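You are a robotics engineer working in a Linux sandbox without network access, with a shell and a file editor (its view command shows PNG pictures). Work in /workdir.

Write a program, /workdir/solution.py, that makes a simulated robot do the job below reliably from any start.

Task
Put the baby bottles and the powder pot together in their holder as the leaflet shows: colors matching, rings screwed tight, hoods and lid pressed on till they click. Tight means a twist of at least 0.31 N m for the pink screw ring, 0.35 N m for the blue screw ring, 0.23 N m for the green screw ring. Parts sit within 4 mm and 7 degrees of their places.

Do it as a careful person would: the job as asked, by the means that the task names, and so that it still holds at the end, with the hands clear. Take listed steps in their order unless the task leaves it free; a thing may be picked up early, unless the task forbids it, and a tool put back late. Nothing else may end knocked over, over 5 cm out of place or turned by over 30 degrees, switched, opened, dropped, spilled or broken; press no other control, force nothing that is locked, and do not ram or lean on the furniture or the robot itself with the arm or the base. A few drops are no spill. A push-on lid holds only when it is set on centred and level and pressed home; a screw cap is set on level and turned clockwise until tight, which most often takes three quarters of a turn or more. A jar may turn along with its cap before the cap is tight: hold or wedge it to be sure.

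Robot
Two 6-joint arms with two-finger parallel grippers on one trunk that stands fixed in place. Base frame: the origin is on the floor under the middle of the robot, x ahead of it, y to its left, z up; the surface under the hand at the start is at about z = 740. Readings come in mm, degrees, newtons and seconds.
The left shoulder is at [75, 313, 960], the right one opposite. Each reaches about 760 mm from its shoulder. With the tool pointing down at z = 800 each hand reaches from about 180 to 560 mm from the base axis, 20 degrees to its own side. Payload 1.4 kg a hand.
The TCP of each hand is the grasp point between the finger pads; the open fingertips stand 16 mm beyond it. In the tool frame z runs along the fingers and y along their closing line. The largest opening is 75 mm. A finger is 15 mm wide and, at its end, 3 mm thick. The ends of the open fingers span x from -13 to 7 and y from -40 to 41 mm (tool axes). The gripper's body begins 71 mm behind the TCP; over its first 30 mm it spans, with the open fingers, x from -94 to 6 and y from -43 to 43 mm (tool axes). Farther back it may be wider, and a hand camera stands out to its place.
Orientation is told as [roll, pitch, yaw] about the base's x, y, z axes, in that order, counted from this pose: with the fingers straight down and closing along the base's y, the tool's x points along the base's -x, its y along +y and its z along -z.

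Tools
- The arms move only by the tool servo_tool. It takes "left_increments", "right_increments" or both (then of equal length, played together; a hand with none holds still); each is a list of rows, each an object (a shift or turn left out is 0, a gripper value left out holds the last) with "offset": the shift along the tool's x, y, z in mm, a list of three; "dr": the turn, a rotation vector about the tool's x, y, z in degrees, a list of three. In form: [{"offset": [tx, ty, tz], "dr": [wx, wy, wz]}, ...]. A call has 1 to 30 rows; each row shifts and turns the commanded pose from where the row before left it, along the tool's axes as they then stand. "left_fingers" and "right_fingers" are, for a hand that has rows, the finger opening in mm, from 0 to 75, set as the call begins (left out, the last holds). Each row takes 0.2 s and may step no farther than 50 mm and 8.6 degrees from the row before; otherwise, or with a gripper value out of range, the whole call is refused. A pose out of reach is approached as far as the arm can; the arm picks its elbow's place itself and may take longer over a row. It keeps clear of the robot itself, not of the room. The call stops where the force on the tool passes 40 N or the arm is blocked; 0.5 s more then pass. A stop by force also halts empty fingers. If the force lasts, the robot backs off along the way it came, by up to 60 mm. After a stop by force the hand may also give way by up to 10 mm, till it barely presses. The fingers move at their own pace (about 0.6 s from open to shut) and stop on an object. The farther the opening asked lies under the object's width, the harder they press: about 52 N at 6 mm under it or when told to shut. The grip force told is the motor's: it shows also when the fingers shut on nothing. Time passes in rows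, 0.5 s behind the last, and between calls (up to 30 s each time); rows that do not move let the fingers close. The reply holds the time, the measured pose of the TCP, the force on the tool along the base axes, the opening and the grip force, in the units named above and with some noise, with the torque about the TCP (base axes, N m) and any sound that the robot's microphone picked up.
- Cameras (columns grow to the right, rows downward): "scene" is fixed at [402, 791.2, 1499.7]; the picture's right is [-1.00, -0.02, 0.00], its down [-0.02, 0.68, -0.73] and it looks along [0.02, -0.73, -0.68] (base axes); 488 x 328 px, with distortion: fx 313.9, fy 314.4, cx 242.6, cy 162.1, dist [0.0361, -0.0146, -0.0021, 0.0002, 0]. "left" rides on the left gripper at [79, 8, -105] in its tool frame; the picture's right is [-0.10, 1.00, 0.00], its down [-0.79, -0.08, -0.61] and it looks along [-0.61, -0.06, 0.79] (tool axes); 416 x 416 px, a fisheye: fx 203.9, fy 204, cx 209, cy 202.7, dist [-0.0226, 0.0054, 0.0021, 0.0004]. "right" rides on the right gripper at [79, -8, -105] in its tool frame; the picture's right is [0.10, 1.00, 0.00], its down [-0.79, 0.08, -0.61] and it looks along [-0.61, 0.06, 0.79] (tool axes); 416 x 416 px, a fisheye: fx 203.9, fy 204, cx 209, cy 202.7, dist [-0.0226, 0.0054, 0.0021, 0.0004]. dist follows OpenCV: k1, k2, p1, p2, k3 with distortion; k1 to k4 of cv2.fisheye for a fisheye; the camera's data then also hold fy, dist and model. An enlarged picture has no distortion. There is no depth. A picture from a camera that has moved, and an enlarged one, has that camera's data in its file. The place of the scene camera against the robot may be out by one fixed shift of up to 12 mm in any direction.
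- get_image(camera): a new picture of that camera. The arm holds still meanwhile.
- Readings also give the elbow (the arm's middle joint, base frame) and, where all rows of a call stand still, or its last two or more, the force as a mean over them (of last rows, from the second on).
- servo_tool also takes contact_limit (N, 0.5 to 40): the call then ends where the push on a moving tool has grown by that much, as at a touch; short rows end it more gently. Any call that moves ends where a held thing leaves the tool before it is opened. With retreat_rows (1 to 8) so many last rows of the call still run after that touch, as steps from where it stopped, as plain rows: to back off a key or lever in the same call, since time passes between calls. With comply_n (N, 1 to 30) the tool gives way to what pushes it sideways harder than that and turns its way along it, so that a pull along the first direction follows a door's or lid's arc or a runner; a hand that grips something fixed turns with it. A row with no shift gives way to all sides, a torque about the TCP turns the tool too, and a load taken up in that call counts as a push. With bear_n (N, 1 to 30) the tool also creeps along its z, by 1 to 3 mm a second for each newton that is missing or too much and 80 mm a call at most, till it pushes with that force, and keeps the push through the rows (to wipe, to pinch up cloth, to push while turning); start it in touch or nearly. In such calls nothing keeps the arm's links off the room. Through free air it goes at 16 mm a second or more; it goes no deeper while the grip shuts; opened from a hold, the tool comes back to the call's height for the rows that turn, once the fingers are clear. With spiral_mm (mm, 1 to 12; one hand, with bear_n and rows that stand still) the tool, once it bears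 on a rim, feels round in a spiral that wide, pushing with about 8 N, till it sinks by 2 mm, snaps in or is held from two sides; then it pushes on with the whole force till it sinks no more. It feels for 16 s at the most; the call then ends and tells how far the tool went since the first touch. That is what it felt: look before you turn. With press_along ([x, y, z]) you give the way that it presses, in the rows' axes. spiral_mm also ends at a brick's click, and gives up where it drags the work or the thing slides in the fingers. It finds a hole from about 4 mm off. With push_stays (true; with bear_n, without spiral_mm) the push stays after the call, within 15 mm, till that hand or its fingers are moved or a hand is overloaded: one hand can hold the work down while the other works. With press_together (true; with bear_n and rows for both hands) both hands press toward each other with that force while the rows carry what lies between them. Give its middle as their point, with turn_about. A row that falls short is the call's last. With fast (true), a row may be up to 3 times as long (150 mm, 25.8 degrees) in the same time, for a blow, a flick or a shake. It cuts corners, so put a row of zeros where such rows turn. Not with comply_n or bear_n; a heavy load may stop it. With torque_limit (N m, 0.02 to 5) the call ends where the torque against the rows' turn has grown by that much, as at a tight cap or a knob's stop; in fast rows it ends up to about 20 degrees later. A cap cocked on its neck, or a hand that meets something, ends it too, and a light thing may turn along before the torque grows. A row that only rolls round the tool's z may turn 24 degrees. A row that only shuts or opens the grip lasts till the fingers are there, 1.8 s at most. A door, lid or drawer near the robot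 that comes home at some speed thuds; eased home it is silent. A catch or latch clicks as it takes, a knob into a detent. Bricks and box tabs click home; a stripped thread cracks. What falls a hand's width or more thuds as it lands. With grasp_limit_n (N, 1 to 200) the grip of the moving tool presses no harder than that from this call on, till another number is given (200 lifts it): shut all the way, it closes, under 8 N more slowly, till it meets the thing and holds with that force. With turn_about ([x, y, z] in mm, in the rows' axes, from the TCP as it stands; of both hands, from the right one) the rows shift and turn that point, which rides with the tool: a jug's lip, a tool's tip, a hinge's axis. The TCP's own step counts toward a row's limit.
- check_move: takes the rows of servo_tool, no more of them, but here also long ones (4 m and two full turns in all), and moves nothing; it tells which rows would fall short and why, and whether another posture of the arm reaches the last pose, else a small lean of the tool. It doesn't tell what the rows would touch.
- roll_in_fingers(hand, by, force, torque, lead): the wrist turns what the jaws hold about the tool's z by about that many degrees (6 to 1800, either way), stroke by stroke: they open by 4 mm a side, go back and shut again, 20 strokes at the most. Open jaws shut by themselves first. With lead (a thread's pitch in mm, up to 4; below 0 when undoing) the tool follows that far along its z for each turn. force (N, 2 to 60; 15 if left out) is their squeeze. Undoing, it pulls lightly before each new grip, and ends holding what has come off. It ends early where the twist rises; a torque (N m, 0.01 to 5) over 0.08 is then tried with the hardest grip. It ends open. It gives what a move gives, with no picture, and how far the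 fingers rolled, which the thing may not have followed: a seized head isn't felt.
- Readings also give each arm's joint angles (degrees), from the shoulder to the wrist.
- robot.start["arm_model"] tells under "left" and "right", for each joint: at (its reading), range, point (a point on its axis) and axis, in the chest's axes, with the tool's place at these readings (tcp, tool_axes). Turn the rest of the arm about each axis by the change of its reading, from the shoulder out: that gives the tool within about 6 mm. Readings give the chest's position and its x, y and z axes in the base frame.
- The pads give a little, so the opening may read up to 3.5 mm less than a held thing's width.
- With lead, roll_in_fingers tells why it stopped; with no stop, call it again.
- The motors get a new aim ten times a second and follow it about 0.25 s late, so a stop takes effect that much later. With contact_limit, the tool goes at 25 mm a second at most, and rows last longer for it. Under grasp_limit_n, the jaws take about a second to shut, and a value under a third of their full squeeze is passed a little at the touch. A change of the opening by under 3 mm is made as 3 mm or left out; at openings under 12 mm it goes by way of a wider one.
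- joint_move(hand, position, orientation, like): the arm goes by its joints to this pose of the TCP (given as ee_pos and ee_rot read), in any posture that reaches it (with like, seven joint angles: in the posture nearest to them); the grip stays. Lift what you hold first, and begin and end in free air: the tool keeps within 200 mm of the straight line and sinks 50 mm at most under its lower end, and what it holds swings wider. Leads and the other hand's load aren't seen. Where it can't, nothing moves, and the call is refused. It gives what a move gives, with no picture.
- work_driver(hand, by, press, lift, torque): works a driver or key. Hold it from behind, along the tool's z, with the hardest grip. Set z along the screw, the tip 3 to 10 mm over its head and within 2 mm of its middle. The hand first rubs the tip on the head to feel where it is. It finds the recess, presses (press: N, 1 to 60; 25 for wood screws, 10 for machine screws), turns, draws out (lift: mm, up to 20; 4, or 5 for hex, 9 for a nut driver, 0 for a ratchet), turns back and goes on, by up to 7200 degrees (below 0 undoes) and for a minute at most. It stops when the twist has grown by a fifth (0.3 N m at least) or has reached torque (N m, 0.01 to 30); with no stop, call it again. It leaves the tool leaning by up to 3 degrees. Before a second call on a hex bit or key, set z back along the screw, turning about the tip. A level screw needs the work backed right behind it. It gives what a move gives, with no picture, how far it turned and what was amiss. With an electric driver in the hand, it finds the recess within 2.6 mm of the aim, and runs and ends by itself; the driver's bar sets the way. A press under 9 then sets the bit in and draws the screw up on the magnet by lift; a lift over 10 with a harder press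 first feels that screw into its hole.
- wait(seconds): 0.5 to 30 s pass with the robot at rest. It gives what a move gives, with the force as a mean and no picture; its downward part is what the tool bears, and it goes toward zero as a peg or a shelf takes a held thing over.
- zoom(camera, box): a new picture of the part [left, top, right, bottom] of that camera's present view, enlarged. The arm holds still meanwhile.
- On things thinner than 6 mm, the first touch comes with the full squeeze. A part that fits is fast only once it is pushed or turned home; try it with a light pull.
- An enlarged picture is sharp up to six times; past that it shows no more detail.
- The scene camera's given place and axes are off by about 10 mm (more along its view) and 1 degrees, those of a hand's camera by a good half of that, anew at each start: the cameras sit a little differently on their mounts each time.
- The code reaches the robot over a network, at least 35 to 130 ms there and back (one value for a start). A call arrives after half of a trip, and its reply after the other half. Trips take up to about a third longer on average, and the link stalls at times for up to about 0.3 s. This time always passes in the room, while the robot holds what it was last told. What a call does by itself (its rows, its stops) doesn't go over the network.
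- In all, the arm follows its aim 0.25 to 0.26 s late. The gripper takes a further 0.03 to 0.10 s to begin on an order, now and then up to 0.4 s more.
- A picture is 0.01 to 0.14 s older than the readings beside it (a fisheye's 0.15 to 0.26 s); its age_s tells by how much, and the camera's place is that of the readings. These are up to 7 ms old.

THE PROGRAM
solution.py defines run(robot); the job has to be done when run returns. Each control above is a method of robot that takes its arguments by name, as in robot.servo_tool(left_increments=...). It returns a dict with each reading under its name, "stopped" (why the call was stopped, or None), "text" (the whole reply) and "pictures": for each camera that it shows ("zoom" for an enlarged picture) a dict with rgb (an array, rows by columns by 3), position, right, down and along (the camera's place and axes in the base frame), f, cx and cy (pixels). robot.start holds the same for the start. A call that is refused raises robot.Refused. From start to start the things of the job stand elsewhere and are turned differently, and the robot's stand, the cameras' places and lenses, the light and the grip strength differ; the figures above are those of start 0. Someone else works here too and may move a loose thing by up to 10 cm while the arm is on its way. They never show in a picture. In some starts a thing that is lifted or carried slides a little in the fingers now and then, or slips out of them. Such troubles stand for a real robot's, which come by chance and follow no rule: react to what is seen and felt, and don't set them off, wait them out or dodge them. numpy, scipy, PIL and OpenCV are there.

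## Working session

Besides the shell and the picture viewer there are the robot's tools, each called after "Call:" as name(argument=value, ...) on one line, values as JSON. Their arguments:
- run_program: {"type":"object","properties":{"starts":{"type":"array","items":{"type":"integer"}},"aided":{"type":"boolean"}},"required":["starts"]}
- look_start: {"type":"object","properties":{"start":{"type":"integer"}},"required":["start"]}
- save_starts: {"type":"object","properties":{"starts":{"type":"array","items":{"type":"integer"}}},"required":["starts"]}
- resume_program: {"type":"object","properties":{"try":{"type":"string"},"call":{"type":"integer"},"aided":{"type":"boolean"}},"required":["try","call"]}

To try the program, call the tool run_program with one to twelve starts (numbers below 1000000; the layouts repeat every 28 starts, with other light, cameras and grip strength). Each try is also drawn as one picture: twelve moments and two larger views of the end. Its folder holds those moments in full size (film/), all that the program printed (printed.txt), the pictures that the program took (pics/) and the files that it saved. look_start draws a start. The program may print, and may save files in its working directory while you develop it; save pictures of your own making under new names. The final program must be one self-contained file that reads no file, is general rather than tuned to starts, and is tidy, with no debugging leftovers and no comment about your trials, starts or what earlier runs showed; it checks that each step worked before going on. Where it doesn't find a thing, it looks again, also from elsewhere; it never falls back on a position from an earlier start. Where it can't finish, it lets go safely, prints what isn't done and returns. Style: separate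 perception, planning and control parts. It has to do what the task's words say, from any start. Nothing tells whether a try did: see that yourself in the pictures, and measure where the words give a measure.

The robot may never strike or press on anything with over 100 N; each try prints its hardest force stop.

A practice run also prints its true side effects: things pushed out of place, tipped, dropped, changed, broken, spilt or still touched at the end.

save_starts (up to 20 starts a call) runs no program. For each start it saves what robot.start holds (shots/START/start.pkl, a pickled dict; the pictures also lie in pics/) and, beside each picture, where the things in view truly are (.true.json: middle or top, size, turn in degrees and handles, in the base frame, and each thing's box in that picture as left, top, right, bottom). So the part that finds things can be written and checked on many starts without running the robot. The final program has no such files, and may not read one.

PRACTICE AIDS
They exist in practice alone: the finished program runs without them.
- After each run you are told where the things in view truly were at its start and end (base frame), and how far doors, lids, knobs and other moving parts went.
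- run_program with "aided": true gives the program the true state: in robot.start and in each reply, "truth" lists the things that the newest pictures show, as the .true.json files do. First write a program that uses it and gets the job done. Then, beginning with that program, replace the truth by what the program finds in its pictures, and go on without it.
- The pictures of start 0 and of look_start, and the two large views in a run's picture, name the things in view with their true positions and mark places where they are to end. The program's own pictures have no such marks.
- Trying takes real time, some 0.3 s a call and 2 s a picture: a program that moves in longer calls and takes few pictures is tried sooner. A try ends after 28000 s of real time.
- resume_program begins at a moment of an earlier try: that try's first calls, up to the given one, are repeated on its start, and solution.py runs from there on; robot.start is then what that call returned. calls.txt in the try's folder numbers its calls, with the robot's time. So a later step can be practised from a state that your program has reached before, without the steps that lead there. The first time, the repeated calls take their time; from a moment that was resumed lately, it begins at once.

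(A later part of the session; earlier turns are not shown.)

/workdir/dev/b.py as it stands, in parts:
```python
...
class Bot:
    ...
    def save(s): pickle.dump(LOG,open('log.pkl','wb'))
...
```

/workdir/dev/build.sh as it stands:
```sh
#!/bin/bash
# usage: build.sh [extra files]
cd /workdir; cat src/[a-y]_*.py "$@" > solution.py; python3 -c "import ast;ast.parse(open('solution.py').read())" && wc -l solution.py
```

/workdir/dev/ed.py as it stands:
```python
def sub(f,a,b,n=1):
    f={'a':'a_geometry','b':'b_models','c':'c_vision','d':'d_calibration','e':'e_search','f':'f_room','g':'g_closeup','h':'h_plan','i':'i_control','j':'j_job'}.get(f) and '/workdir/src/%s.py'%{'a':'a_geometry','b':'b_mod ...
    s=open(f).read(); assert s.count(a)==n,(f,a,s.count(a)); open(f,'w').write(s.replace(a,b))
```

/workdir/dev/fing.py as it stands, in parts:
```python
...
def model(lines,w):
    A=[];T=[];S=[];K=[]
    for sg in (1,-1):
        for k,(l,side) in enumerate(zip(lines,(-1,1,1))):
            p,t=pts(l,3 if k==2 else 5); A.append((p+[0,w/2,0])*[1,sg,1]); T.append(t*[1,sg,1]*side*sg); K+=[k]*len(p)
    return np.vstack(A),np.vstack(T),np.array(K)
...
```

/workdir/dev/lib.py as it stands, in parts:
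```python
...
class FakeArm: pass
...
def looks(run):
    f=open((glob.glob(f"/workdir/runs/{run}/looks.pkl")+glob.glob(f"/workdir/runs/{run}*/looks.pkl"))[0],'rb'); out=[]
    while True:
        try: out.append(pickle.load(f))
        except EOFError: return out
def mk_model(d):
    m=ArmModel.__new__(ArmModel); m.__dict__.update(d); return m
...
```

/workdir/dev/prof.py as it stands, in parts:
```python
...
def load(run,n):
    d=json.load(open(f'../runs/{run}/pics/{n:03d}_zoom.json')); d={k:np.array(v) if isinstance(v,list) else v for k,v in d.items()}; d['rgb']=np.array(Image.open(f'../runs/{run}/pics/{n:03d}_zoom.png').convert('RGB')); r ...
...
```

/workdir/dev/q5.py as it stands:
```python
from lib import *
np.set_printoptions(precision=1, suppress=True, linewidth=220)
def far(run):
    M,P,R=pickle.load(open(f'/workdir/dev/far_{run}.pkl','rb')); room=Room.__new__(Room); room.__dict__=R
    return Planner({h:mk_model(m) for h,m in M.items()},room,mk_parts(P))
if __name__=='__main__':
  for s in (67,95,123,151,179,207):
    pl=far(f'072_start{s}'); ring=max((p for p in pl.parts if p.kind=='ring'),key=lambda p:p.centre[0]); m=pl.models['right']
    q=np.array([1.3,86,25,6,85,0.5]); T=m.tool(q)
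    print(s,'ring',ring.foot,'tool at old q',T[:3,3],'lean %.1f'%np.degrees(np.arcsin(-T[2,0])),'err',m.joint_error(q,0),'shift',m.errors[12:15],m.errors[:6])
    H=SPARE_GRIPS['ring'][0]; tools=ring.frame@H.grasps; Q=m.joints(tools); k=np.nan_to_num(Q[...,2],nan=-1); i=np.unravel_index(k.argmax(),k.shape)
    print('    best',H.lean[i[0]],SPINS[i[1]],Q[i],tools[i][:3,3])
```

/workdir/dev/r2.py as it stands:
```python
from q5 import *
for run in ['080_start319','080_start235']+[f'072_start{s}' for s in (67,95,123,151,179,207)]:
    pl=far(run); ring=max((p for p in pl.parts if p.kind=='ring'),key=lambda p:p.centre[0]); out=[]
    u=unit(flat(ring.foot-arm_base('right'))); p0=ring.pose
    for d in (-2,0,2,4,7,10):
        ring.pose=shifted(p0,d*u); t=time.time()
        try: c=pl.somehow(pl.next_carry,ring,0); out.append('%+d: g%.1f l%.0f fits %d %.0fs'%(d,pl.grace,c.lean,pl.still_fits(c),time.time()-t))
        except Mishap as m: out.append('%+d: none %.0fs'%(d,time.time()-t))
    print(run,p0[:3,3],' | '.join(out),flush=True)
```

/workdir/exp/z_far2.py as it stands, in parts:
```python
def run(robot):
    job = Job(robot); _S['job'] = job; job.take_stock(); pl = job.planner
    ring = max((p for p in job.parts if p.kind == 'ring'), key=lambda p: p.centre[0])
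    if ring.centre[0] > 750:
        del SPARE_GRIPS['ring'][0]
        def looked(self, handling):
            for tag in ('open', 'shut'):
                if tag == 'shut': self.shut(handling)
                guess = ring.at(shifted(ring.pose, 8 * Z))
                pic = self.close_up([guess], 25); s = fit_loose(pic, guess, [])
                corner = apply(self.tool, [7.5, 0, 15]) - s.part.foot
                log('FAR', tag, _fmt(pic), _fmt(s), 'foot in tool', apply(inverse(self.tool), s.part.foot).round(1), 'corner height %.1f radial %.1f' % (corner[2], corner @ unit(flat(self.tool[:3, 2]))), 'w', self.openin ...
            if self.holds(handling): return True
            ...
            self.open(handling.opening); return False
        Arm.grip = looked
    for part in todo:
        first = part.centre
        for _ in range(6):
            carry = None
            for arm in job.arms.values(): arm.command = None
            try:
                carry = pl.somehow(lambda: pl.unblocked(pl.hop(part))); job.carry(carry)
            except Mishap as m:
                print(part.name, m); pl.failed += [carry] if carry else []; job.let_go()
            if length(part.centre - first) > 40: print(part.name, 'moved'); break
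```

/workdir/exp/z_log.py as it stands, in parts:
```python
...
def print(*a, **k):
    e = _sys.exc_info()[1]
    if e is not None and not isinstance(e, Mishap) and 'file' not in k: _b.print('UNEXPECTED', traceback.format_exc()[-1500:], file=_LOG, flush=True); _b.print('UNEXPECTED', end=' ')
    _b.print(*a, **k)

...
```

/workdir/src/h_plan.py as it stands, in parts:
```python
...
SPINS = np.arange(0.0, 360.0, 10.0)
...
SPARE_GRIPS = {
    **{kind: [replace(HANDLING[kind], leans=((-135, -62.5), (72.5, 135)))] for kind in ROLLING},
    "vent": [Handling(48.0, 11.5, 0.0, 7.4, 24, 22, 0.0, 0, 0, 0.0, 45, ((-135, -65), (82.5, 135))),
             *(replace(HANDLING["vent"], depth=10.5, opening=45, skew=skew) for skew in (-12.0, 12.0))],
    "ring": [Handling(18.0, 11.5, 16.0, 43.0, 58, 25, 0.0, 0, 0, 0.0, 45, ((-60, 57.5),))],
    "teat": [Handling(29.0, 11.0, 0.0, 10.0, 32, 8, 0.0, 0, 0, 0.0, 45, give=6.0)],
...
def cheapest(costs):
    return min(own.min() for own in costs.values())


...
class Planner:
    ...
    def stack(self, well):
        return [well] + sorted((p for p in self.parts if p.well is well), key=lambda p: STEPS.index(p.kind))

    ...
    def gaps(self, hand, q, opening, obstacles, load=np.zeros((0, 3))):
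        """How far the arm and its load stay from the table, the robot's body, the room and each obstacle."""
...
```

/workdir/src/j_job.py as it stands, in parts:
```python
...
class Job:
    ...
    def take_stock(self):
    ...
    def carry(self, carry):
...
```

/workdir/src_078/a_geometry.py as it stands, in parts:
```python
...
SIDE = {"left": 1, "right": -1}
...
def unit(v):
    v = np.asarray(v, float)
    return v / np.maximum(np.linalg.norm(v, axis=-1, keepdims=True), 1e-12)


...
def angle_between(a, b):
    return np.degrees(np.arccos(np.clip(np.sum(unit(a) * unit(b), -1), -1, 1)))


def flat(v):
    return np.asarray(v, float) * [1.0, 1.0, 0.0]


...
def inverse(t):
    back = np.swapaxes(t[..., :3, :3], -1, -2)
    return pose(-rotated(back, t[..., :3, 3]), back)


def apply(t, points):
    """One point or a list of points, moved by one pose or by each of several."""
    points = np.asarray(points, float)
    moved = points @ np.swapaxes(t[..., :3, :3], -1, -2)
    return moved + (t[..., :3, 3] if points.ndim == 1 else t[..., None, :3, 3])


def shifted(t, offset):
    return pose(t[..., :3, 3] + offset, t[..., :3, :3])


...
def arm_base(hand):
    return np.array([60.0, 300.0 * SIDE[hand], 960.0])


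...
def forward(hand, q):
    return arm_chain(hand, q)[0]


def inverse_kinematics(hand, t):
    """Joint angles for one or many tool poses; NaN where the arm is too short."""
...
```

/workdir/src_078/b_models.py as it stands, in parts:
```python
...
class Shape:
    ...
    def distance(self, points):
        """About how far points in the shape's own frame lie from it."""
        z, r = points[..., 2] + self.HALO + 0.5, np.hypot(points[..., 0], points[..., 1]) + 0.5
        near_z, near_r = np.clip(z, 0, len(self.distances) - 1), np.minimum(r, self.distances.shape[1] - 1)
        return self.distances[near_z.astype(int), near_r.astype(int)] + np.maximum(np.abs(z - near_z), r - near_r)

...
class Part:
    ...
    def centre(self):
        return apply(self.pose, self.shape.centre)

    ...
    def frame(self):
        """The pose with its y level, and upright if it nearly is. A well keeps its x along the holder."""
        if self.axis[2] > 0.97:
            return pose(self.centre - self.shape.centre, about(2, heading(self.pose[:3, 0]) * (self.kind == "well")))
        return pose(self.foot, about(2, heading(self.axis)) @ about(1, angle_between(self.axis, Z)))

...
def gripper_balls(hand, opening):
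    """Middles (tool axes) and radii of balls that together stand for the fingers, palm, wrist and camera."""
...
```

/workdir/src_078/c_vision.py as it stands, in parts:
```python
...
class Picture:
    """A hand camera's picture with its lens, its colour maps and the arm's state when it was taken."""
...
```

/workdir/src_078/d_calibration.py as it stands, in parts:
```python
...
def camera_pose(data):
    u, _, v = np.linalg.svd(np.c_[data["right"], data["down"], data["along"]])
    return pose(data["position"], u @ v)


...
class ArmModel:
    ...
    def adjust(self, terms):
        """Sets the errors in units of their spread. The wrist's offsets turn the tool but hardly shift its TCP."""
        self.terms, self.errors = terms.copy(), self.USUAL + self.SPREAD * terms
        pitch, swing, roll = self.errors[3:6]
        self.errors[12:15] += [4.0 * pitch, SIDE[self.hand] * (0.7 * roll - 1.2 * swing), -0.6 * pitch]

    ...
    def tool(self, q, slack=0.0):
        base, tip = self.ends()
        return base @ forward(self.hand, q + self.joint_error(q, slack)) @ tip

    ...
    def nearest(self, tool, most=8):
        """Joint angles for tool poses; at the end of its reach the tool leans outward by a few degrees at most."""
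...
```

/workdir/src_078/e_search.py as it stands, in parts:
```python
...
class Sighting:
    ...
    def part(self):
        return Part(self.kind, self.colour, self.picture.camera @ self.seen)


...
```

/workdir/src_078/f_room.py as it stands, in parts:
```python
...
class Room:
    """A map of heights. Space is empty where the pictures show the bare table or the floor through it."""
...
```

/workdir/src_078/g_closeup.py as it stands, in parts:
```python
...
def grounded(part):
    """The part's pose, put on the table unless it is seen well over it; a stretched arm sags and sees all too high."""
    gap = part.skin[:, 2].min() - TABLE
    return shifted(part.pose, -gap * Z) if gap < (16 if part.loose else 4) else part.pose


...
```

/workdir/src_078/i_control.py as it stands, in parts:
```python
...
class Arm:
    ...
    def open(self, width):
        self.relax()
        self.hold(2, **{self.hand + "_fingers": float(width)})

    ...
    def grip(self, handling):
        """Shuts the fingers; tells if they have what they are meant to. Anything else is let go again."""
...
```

```bash
cd /workdir/dev; export OMP_NUM_THREADS=1; cat > r5.py <<'EOF'
from q5 import *
L=looks('080_start319'); old={x['hand']:x['model'] for x in L}; arms={}; pics=[]
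for h in SIDE:
    a=FakeArm(); a.model=mk_model(old[h]); a.model.adjust(np.zeros(24)); arms[h]=a
    own=[l for l in L if l['hand']==h and not l['parts']]
    nominal=inverse(forward(h,own[0]['q']))@camera_pose(own[0]['data'])
    files=sorted(glob.glob(f'/workdir/runs/079_start319/pics/*_{h}.json'))
    print([f.split('/')[-1][:3] for f in files[:24]])
    for f,x in zip(files,own):
        d=json.load(open(f)); d['rgb']=cv2.imread(f[:-4]+'png')[...,::-1].copy()
        a.q=inverse_kinematics(h,camera_pose(d)@inverse(nominal)); a.slack=x['slack']; a.opening=x['w']; pics.append(Picture(d,a))
parts=take_stock(pics)
for p in parts: p.pose=grounded(p)
room=Room(pics,parts)
pickle.dump(({h:a.model.__dict__ for h,a in arms.items()},[(p.kind,p.colour,p.pose,None) for p in parts],room.__dict__),open(f'/workdir/dev/far_079_start319.pkl','wb'))
for run in ('079_start319','080_start319'):
    pl=far(run); ring=max((p for p in pl.parts if p.kind=='ring'),key=lambda p:p.centre[0]); H=SPARE_GRIPS['ring'][0]; m=pl.models['right']
    tools=ring.frame@H.grasps[-1]; Q=m.nearest(tools,6.5); i=np.nan_to_num(Q[...,2],nan=-1).argmax()
    print(run,ring.foot,ring.axis,Q[i],pl.gaps('right',Q[i][None],H.opening,[])[:,0],m.errors[12:15])
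EOF
python3 r5.py; sed -n 1,119p ../src/f_room.py | sed -n '/^class Room/,$p' | head -110
```

```text
['000', '012', '016', '019', '023', '027', '030', '034', '038', '041', '045', '077', '087', '099', '112', '146', '158', '168', '178', '253', '261', '281', '290', '310']
['000', '013', '017', '020', '024', '028', '031', '035', '039', '042', '046', '053', '062', '124', '135', '191', '205', '223', '231', '337', '346', '350', '366', '373']
079_start319 [ 784.1 -262.4  740. ] [0. 0. 1.] [ 2.2 84.6 31.7  1.1 85.6  1.2] [  4.1 416.3  -3.9] [15.2 -0.1 -4.2]
080_start319 [ 782.7 -263.   740. ] [0. 0. 1.] [  6.4  84.4  32.7   0.1 105.9  14.3] [  1.6 412.2  -6.4] [14.6 -0.  -4.2]
class Room:
    """A map of heights. Space is empty where the pictures show the bare table or the floor through it."""
    CELL = 5.0
    ORIGIN = np.array([50.0, -850.0, TABLE])
    SIZE = (180, 340, 72)

    def __init__(self, pictures, parts):
        self.ground = self.ORIGIN + self.CELL * np.moveaxis(np.indices(self.SIZE[:2] + (1,)), 0, -1)[:, :, 0]
        views = [picture.open_view(parts) for picture in pictures]
        woods = [ndimage.binary_erosion(picture.colour("wood") > 0.5) for picture in pictures]
        hits, looks = self.votes(pictures, [np.logical_and(woods, views), views])
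        labels, _ = ndimage.label(ndimage.binary_opening(hits >= np.maximum(2, 0.4 * looks), iterations=2))
        self.wood = labels == np.bincount(labels[labels > 0]).argmax()
        table = cv2.convexHull(np.argwhere(self.wood)[:, ::-1].astype(np.int32))
        table = cv2.fillConvexPoly(np.zeros(self.SIZE[:2], np.uint8), table, 1) > 0
        inner, bare = ndimage.binary_erosion(table, iterations=4), ndimage.binary_erosion(self.wood, iterations=3)
        clear, telling = [], []
        for picture, wood, view in zip(pictures, woods, views):
            pixels = picture.grid(1)
            behind = self.cells(picture.on_level(pixels, TABLE))[:2]
            beside = ~inner[behind] & (picture.rays(pixels)[..., 2] < -0.6) & (picture.colour("grey") > 0.5)
            clear.append(view & (wood | beside))
            telling.append(view & bare[behind])
        self.heights = self.carve(pictures, views, clear, telling)
        self.posts = self.find_posts(pictures, [picture.open_view() for picture in pictures])
        self.wood |= table & np.any([self.under(part, 25.0) for part in parts], 0)
        self.forget(parts)

    def cells(self, points):
        index = np.clip(np.round((points - self.ORIGIN) / self.CELL), 0, np.array(self.SIZE) - 1).astype(int)
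        return tuple(np.moveaxis(index, -1, 0))

    def votes(self, pictures, masks, height=0.0, where=True):
        """For each list of masks, one mask a picture: on how many of them each cell lies at a height."""
        rows, columns = np.nonzero(np.broadcast_to(where, self.SIZE[:2]))
        points = self.ground[rows, columns] + height * Z
        counts = np.zeros((len(masks),) + self.SIZE[:2], int)
        for picture, *own in zip(pictures, *masks):
            pixels = picture.pixels(points)
            shown = picture.lens.covers(pixels) & (length(points - picture.eye) < 750)
            u, v = np.round(pixels[shown]).astype(int).T
            counts[:, rows[shown], columns[shown]] += np.array([mask[v, u] for mask in own])
        return counts

    def carve(self, pictures, views, clear, telling):
        """A column is solid up to where it is first seen through, or as high as it hides bare table."""
        hiding = np.logical_and(telling, np.logical_not(clear))
        heights, base, solid = np.zeros(self.SIZE[:2]), True, True
        for height in np.arange(0.0, self.CELL * self.SIZE[2] - 60, 8.0):
            hits, looks, hides, tells = self.votes(pictures, [clear, views, hiding, telling], height, base)
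            thinnest = np.ones(2 * [int(max(2, height / 30))])
            solid = ndimage.binary_opening(solid & (hits < np.maximum(2, 0.3 * looks)) & (hits < looks), thinnest)
            tall = ndimage.binary_opening((hides > 0.8 * tells) & (tells > 1), thinnest)
            heights[solid | tall] = 1.1 * height + 4.0
            base = heights > 0
        return base * ndimage.grey_dilation(ndimage.grey_closing(heights, (4, 4)), (2, 2))

    def find_posts(self, pictures, views):
        """The three hollow posts of the vents' stand, told by their dark mouths; none if they don't show."""
        low = np.kron(ndimage.binary_dilation((self.heights > 0) & (self.heights < 150), iterations=2), np.ones((2, 2)))
        index = np.argwhere(low)
        points = self.ORIGIN + np.c_[(index - 0.5) * self.CELL / 2, np.full(len(index), POST_HEIGHT)]
        darkness, looks = np.zeros((2,) + low.shape)
        for picture, view in zip(pictures, views):
            light, pixels = np.log(picture.rgb.mean(-1) + 5), picture.pixels(points)
            shown = picture.lens.covers(pixels) & (length(points - picture.eye) < 500)
            u, v = np.round(pixels[shown]).astype(int).T
            darkness[tuple(index[shown].T)] += ((cv2.GaussianBlur(light, (0, 0), 3.0) - light) * view)[v, u]
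            looks[tuple(index[shown].T)] += view[v, u]
        darkness = ndimage.grey_dilation(darkness / (looks + 1), (2, 2))
        steps = POST_PITCH * direction(np.arange(0.0, 180.0, 2.0))[:, None] * [[-1], [0], [1]]
        middles = np.argsort(-darkness[tuple(index.T)])[:400]
        trios = np.round(index[middles, None, None] + steps[..., :2] * 2 / self.CELL).astype(int)
        scores = ndimage.map_coordinates(darkness, np.moveaxis(trios, -1, 0), order=0)
        best = np.unravel_index(np.sqrt(np.maximum(scores, 0)).sum(-1).argmax(), scores.shape[:2])
        return points[middles[best[0]]] + steps[best[1]] if np.median(scores[best]) > 0.15 else np.zeros((0, 3))

    def under(self, part, margin):
        """The cells over which a part lies."""
        spine = apply(part.pose, np.linspace(0, part.shape.height, 12)[:, None] * Z)
        radius = 8.0 if part.kind == "vent" and part.axis[2] < 0.9 else part.shape.reach
        return length(flat(self.ground[:, :, None] - spine)).min(-1) < radius + margin

    def forget(self, parts):
        """Takes out of the map what is known to be parts of the set."""
        for part in parts:
            self.heights[self.under(part, 6.0)] = 0.0
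        stand = self.stand_distance(self.ground)
        self.heights[stand < 22] = 0.0
        filled = self.CELL * np.arange(self.SIZE[2]) < self.heights[..., None] - 5.0
        self.distances = (self.CELL * ndimage.distance_transform_edt(~filled) - self.CELL / 2).astype(np.float32)
        self.bare = self.CELL * ndimage.distance_transform_edt(self.wood & (self.heights == 0) & (stand > 0))

    def stand_distance(self, points):
        distance = np.full(points.shape[:-1], 99.0)
        if len(self.posts):
            near = length(points - self.posts[1]) < 170
            x, y, z = ((points[near] - self.posts[1]) @ about(2, heading(self.posts[2] - self.posts[0]))).T
            plate = np.c_[np.abs(x) - STAND_HALF[0], np.abs(y) - STAND_HALF[1], z + POST_HEIGHT - PLATE]
            posts = np.c_[np.hypot(np.minimum(np.abs(x), np.abs(np.abs(x) - POST_PITCH)), y) - POST_RADIUS, z - 2]
            distance[near] = np.minimum(length(np.maximum(plate, 0)), length(np.maximum(posts, 0)))
        return distance

    def distance(self, points):
        return np.minimum(self.distances[self.cells(points)], self.stand_distance(points))

    def space(self, points):
        """How far the bare table reaches round each point."""
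        return self.bare[self.cells(points)[:2]]
```

```bash
cd /workdir/dev; export OMP_NUM_THREADS=1; cat > r6.py <<'EOF'
from q5 import *
ims=[]
for run in ('079_start319','080_start319','080_start235','072_start123'):
    pl=far(run); ring=max((p for p in pl.parts if p.kind=='ring'),key=lambda p:p.centre[0]); H=SPARE_GRIPS['ring'][0]; m=pl.models['right']; R=pl.room
    im=np.zeros(R.heights.shape+(3,),np.uint8); im[R.wood]=(90,70,40); hh=R.heights; im[hh>0]=np.stack([np.clip(100+3*hh,0,255),np.clip(200-2*hh,0,255),0*hh+60],-1)[hh>0]
    k=6; im=cv2.resize(im,None,fx=k,fy=k,interpolation=cv2.INTER_NEAREST)
    px=lambda p: tuple((((p-R.ORIGIN)/R.CELL+.5)*k)[1::-1].astype(int).tolist())
    for p in pl.parts:
        for s in p.skin: cv2.circle(im,px(s),1,(80,160,255),-1)
    print(run)
    for row in (-1,-2):
      tools=ring.frame@H.grasps[row]; Q=m.nearest(tools,6.5)
      for i in np.flatnonzero(np.nan_to_num(Q[:,2])>14):
        mid,rad=gripper_balls('right',H.opening); P=apply(m.tool(Q[i]),mid); g=R.distance(P)-rad; j=g.argmin()
        print('  lean',H.lean[row],'spin',SPINS[i],Q[i],'true lean %.1f'%angle_between(m.tool(Q[i])[:3,2],-Z),pl.gaps('right',Q[i][None],H.opening,[])[:,0],'ball',mid[j],P[j]); cv2.circle(im,px(P[j]),int(2+rad[j]/5*k),(255,255,255),1)
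    ims.append(im[100*k:,70*k:150*k])
Image.fromarray(np.vstack([np.hstack(ims[:2]),np.hstack(ims[2:])])).save('/workdir/view/a.png')
EOF
python3 r6.py
```

```text
079_start319
  lean 57.5 spin 0.0 [ 4.3 88.6 23.   6.7 95.8  7.8] true lean 58.5 [  6.6 416.7 -10.8] ball [  82.   -8. -122.] [ 627.5 -270.4  764.6]
  lean 57.5 spin 10.0 [ 2.2 84.6 31.7  1.1 85.6  1.2] true lean 59.5 [  4.1 416.3  -3.9] ball [  82.   -8. -122.] [ 631.4 -297.5  762.1]
  lean 57.5 spin 20.0 [ 0.2 86.6 28.8  1.4 75.5 -5.5] true lean 61.3 [ -0.4 417.9  -9.8] ball [  82.   -8. -122.] [ 640.2 -323.5  757.6]
  lean 57.5 spin 350.0 [  6.4  86.4  28.5   2.4 106.   14.5] true lean 60.4 [  1.6 413.6  -6.9] ball [  82.   -8. -122.] [ 628.8 -243.   759.6]
  lean 55.0 spin 0.0 [ 4.3 85.4 29.6  2.8 95.7  7.9] true lean 59.0 [  5.7 415.6 -10.6] ball [  82.   -8. -122.] [ 627.9 -270.4  763.7]
  lean 55.0 spin 10.0 [ 2.3 87.2 26.1  4.7 85.9  1. ] true lean 59.0 [  5.9 417.9  -2.1] ball [  82.   -8. -122.] [ 631.6 -297.4  763.9]
  lean 55.0 spin 350.0 [  6.3  84.6  32.3  -0.1 105.6  14.9] true lean 60.9 [  0.8 412.5  -7.2] ball [  82.   -8. -122.] [ 629.2 -243.1  758.8]
080_start319
  lean 57.5 spin 0.0 [ 4.3 84.9 30.4  2.8 95.8  7.7] true lean 58.5 [  6.6 415.3 -13.1] ball [  82.   -8. -122.] [ 626.2 -271.   764.6]
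  lean 57.5 spin 10.0 [ 2.2 86.5 27.1  4.7 85.6  1.1] true lean 58.5 [  6.7 417.7  -1.3] ball [  82.   -8. -122.] [ 629.9 -298.1  764.7]
  lean 57.5 spin 20.0 [ 0.1 84.8 32.4 -0.6 75.5 -5.6] true lean 61.3 [ -0.4 416.5  -8.4] ball [  82.   -8. -122.] [ 638.9 -324.1  757.6]
  lean 57.5 spin 340.0 [  8.4  88.4  25.9   2.1 115.9  21.3] true lean 63.0 [ -5.2 411.4 -13.2] ball [  82.   -8. -122.] [ 633.9 -216.9  752.8]
  lean 57.5 spin 350.0 [  6.4  84.4  32.7   0.1 105.9  14.3] true lean 60.4 [  1.6 412.2  -6.4] ball [  82.   -8. -122.] [ 627.5 -243.7  759.6]
  lean 55.0 spin 0.0 [ 4.3 83.7 33.2  0.8 95.7  7.8] true lean 59.0 [  5.7 414.3 -12.8] ball [  82.   -8. -122.] [ 626.5 -271.   763.7]
  lean 55.0 spin 10.0 [ 2.3 84.7 31.1  2.  85.8  0.9] true lean 59.0 [  5.9 416.5  -2.1] ball [  82.   -8. -122.] [ 630.3 -298.   763.9]
  lean 55.0 spin 20.0 [ 0.3 86.1 29.2  1.8 76.  -6.2] true lean 60.7 [  1.5 417.8  -8.2] ball [  82.   -8. -122.] [ 639.  -324.   759.5]
  lean 55.0 spin 350.0 [  6.2  86.   28.9   2.8 105.5  14.8] true lean 59.9 [  3.3 413.8  -6.1] ball [  82.   -8. -122.] [ 627.6 -243.7  761.3]
080_start235
  lean 57.5 spin 0.0 [ 4.4 83.6 33.   1.3 96.   7.9] true lean 58.5 [  6.6 415.1 -12.4] ball [  82.   -8. -122.] [ 625.9 -269.7  764.6]
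  lean 57.5 spin 10.0 [ 2.3 84.8 30.6  2.7 85.7  1.3] true lean 58.5 [  6.7 417.4  -1.3] ball [  82.   -8. -122.] [ 629.7 -296.8  764.7]
  lean 57.5 spin 20.0 [ 0.2 87.1 27.1  3.2 75.6 -5.4] true lean 60.4 [  2.  418.9  -9.1] ball [  82.   -8. -122.] [ 638.4 -322.8  760. ]
  lean 57.5 spin 340.0 [  8.5  86.6  29.7  -0.1 116.2  21.5] true lean 63.0 [ -5.2 411.1 -13.2] ball [  82.   -8. -122.] [ 633.7 -215.5  752.8]
  lean 57.5 spin 350.0 [  6.5  86.6  27.4   3.9 106.1  14.6] true lean 59.4 [  4.1 414.7  -7.4] ball [  82.   -8. -122.] [ 627.  -242.3  762.1]
  lean 55.0 spin 0.0 [ 4.4 85.8 28.2  4.4 95.8  8. ] true lean 58.0 [  8.3 416.8 -12.3] ball [  82.   -8. -122.] [ 626.1 -269.7  766.3]
  lean 55.0 spin 10.0 [ 2.4 83.5 33.5  0.6 86.   1.1] true lean 59.0 [  5.8 416.3  -2.2] ball [  82.   -8. -122.] [ 630.  -296.7  763.8]
  lean 55.0 spin 20.0 [ 0.4 84.8 32.   0.2 76.2 -5.9] true lean 60.7 [  1.5 417.5  -8.8] ball [  82.   -8. -122.] [ 638.7 -322.7  759.5]
  lean 55.0 spin 350.0 [  6.4  84.6  31.8   1.1 105.7  14.9] true lean 59.9 [  3.3 413.5  -7.2] ball [  82.   -8. -122.] [ 627.4 -242.4  761.3]
072_start123
  lean 57.5 spin 0.0 [ 4.3 84.8 31.   2.6 95.9  7.9] true lean 58.5 [  6.6 415.2 -13.8] ball [  82.   -8. -122.] [ 626.1 -270.   764.6]
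  lean 57.5 spin 10.0 [ 2.2 86.3 27.8  4.3 85.7  1.3] true lean 58.5 [  6.7 417.6  -1.3] ball [  82.   -8. -122.] [ 629.8 -297.1  764.7]
  lean 57.5 spin 20.0 [ 0.1 84.7 33.  -0.9 75.6 -5.4] true lean 61.3 [ -0.4 416.4  -8.4] ball [  82.   -8. -122.] [ 638.8 -323.1  757.6]
  lean 57.5 spin 340.0 [  8.4  88.   27.    1.6 116.   21.6] true lean 63.0 [ -5.2 411.3 -13.2] ball [  82.   -8. -122.] [ 633.8 -215.9  752.8]
  lean 57.5 spin 350.0 [  6.4  84.2  33.2  -0.1 106.1  14.6] true lean 60.4 [  1.6 412.1  -6.4] ball [  82.   -8. -122.] [ 627.4 -242.7  759.6]
  lean 55.0 spin 0.0 [ 4.3 83.6 33.7  0.6 95.8  8. ] true lean 59.0 [  5.7 414.2 -13.6] ball [  82.   -8. -122.] [ 626.4 -270.   763.7]
  lean 55.0 spin 10.0 [ 2.3 84.6 31.7  1.7 85.9  1.1] true lean 59.0 [  5.9 416.4  -2.1] ball [  82.   -8. -122.] [ 630.2 -297.1  763.9]
  lean 55.0 spin 20.0 [ 0.3 85.9 29.9  1.4 76.2 -5.9] true lean 60.7 [  1.5 417.7  -8. ] ball [  82.   -8. -122.] [ 638.9 -323.   759.5]
  lean 55.0 spin 350.0 [  6.3  85.8  29.6   2.5 105.6  15. ] true lean 59.9 [  3.3 413.7  -5.3] ball [  82.   -8. -122.] [ 627.5 -242.7  761.3]
```

View /workdir/view/a.png

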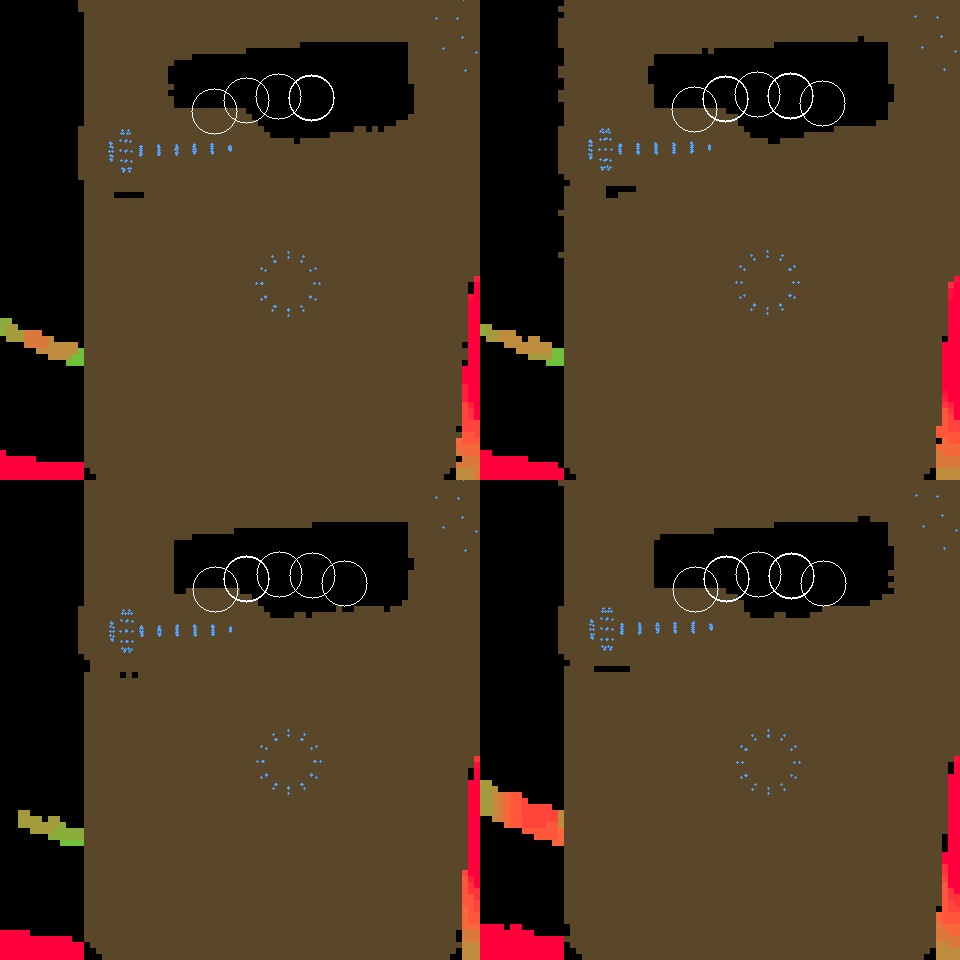

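```bash
cd /workdir/dev; export OMP_NUM_THREADS=1; cat > e92.py <<'EOF'
from ed import sub
sub('h', '''        A plan that is under way has narrower margins, so that it need not be given up for a small correction.
        """
        model, grace = self.models[hand], min(self.grace + 3.0 * under_way, 7.0)
        q, high = model.nearest(tools, self.grace), model.nearest(shifted(tools, lift * Z), 2 * grace)
''', '''        A plan that is under way has narrower margins, so that it need not be given up for a small correction.
        Grace beyond MOST_GRACE is added to the arm's reach, which is known to a few mm only.
        """
        model, grace = self.models[hand], min(self.grace + 3.0 * under_way, MOST_GRACE)
        tools = shifted(tools, max(self.grace - grace, 0) * unit(flat(arm_base(hand) - tools[..., :3, 3])))
        q, high = model.nearest(tools, min(self.grace, grace)), model.nearest(shifted(tools, lift * Z), 2 * grace)
''')
sub('h', 'for grace in (0.0, 2.5, 5.0, 6.5):', 'for grace in (0.0, 2.5, 5.0, 6.5, MOST_GRACE + 3, MOST_GRACE + 7):')
sub('h', 'HOP_COST = 3.0\n', 'HOP_COST = 3.0\nMOST_GRACE = 7.0\n')
sub('h', '''        handling, picks = min(grips, key=lambda grip: cheapest(grip[1]) + 3 * (grip is not grips[0]))
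''', '''        handling, picks = min(grips, key=lambda grip: cheapest(grip[1]) + 3 * (grip is not grips[0])
                              + 2 * sum(carry.part is part and carry.handling is grip[0] for carry in self.failed))
''')
EOF
PYTHONPATH=. python3 e92.py; sed -i "s/for run in \['080_start319','080_start235'\].*/for run in ['079_start319','080_start235','072_start123']:/; s/for d in (-2,0,2,4,7,10)/for d in (0,2,4,7,10,13)/; s/l%.0f fits %d %.0fs'%(d,pl.grace,c.lean,/l%.0f y%.0f fits %d %.0fs'%(d,pl.grace,c.lean,heading(c.grasp[:3,2]),/" r2.py; python3 r2.py; grep -n "grace" ../src/[ij]_*.py
```

```text
../src/j_job.py:610:        name, carry, self.planner.grace = "holder", None, 0.0/workdir/src/f_room.py:40: RuntimeWarning: invalid value encountered in cast
  index = np.clip(np.round((points - self.ORIGIN) / self.CELL), 0, np.array(self.SIZE) - 1).astype(int)
Traceback (most recent call last):
  File "/workdir/dev/r2.py", line 7, in <module>
    try: c=pl.somehow(pl.next_carry,ring,0); out.append('%+d: g%.1f l%.0f y%.0f fits %d %.0fs'%(d,pl.grace,c.lean,heading(c.grasp[:3,2]),pl.still_fits(c),time.time()-t))
           ~~~~~~~~~~^^^^^^^^^^^^^^^^^^^^^^
  File "/workdir/src/h_plan.py", line 406, in somehow
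    return plan(*arguments)
  File "/workdir/src/h_plan.py", line 418, in next_carry
    return self.unblocked(carry)
           ~~~~~~~~~~~~~~^^^^^^^
  File "/workdir/src/h_plan.py", line 394, in unblocked
    gaps = self.gaps(carry.hand, self.models[carry.hand].nearest(tools), opening, obstacles)[3:].min(1)
           ~~~~~~~~~^^^^^^^^^^^^^^^^^^^^^^^^^^^^^^^^^^^^^^^^^^^^^^^^^^^^^^^^^^^^^^^^^^^^^^^^
  File "/workdir/src/h_plan.py", line 213, in gaps
    gaps[2] = (self.room.distance(points) - radii).min(1)
               ~~~~~~~~~~~~~~~~~~^^^^^^^^
  File "/workdir/src/f_room.py", line 115, in distance
    return np.minimum(self.distances[self.cells(points)], self.stand_distance(points))
                      ~~~~~~~~~~~~~~^^^^^^^^^^^^^^^^^^^^
IndexError: index -9223372036854775808 is out of bounds for axis 0 with size 180
```

```bash
cd /workdir/dev; export OMP_NUM_THREADS=1; cat > e93.py <<'EOF'
from ed import sub
sub('h', '''        Grace beyond MOST_GRACE is added to the arm's reach, which is known to a few mm only.
''', '')
sub('h', '''        tools = shifted(tools, max(self.grace - grace, 0) * unit(flat(arm_base(hand) - tools[..., :3, 3])))
''', '''        tools = self.drawn_in(hand, tools)
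''')
sub('h', '''    def rate(self, hand, tools,''', '''    def drawn_in(self, hand, tools):
        """Tool poses nearer to the arm by the grace beyond MOST_GRACE, as its reach is known to a few mm only."""
        return shifted(tools, max(self.grace - MOST_GRACE, 0) * unit(flat(arm_base(hand) - tools[..., :3, 3])))

    def rate(self, hand, tools,''')
sub('h', "tools = np.array([carry.part.frame @ carry.grasp, carry.end])", "tools = self.drawn_in(carry.hand, np.array([carry.part.frame @ carry.grasp, carry.end]))")
EOF
PYTHONPATH=. python3 e93.py; python3 r2.py; sed -n '/    def line/,/    def adapt/p' ../src/i_control.py | head -60
```

```text
079_start319 [ 784.1 -262.4  740. ] +0: g5.0 l55 y10 fits 1 13s | +2: g10.0 l52 y10 fits 1 19s | +4: g10.0 l55 y10 fits 1 20s | +7: g14.0 l52 y10 fits 1 22s | +10: none 7s | +13: none 7s
080_start235 [ 782.5 -261.7  740. ] +0: g5.0 l55 y10 fits 1 14s | +2: g5.0 l55 y10 fits 1 14s | +4: g6.5 l58 y10 fits 1 18s | +7: g10.0 l55 y10 fits 1 20s | +10: g14.0 l55 y10 fits 1 22s | +13: none 7s
072_start123 [ 782.6 -262.   740. ] +0: g5.0 l55 y10 fits 1 14s | +2: g6.5 l58 y10 fits 1 18s | +4: g10.0 l52 y10 fits 1 20s | +7: g10.0 l55 y10 fits 1 20s | +10: g14.0 l55 y10 fits 1 21s | +13: none 7s
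    def line(self, *tools, speed=22.0, **options):
        """Moves the tool straight from pose to pose; tells why it stopped, if it did."""
        ends = [self.tool, *tools]
        path = self.model.nearest(np.concatenate([blend(a, b, np.linspace(0.2, 1, 5)) for a, b in zip(ends, tools)]))
        reached = joint_room(path) > -2
        if not reached[-1]:
            raise Mishap("it is out of reach")
        return self.move(path[reached], speed, **options)

    def centre(self, point, target, within):
        """Brings a point in tool axes right over a target by the wrist's joints, which have the least friction."""
        before = np.inf
        for _ in range(4):
            miss = (target - apply(self.tool, point))[:2]
            if not within < length(miss) < before + 0.7:
                break
            before = length(miss)
            self.relax()
            slope = jacobian(self.hand, self.q, apply(forward(self.hand, self.q), point))[:2, 3:5]
            change = np.clip(np.linalg.solve(slope.T @ slope + 0.2 * np.eye(2), slope.T @ miss), -1.5, 1.5)
            resting, change = self.aim - self.trail * self.way, np.r_[0, 0, 0, change, 0]
            self.way = way = np.sign(change) * (np.abs(change) > 0.1)
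            goal = resting + np.abs(way) * change + self.trail * way
            run_up = goal - way * (2 * self.trail + 0.9)
            commands = forward(self.hand, np.array([self.aim, run_up, run_up, (run_up + goal) / 2, goal, goal]))
            self.body.play({self.hand: steps_between(commands)}, {self.hand: way})

    def hold(self, rows, **options):
        return self.body.play({self.hand: rows * [pose()]}, **options)

    def open(self, width):
        self.relax()
        self.hold(2, **{self.hand + "_fingers": float(width)})

    def shut(self, handling):
        for _ in range(2):
            if not self.hold(6, grasp_limit_n=handling.force, **{self.hand + "_fingers": handling.least}):
                break

    def holds(self, handling):
        """Whether there is something between the shut fingers; a light grip that does not show is read again."""
        if self.reading("grasp_force") < 1:
            self.body.call("wait", seconds=0.5)
        return self.reading("grasp_force") > 0.5 and self.opening > 0.5 * handling.width

    def grip(self, handling):
        """Shuts the fingers; tells if they have what they are meant to. Anything else is let go again."""
        self.shut(handling)
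        if self.holds(handling) and abs(self.opening - handling.width) < handling.give:
            return True
        if self.opening > 2:   # empty fingers stay shut, as their tips may be in a hole
            self.open(handling.opening)
        return False

    def push(self, point, force):
        """Pushes straight down at a point in tool axes, which has to be in touch; tells why it stopped, if it did."""
        return self.body.exert({self.hand: (point, -force * Z, 0.0)})

    def bear_down(self, depth):
        """Lowers the tool that far or till something holds it up, and leaves it resting there."""
```

```bash
cd /workdir; sed -i "s/        del SPARE_GRIPS\['ring'\]\[0\]/        ring.pose = shifted(ring.pose, 5 * X)/; s/carry = pl.somehow(lambda: pl.unblocked(pl.hop(part))); job.carry(carry)/carry = pl.somehow(lambda: pl.unblocked(pl.hop(part))); print('grace', pl.grace, 'lean', carry.lean); job.carry(carry)/" exp/z_far2.py; dev/build.sh exp/z_log.py exp/z_far2.py
```

```text
3131 solution.py
```

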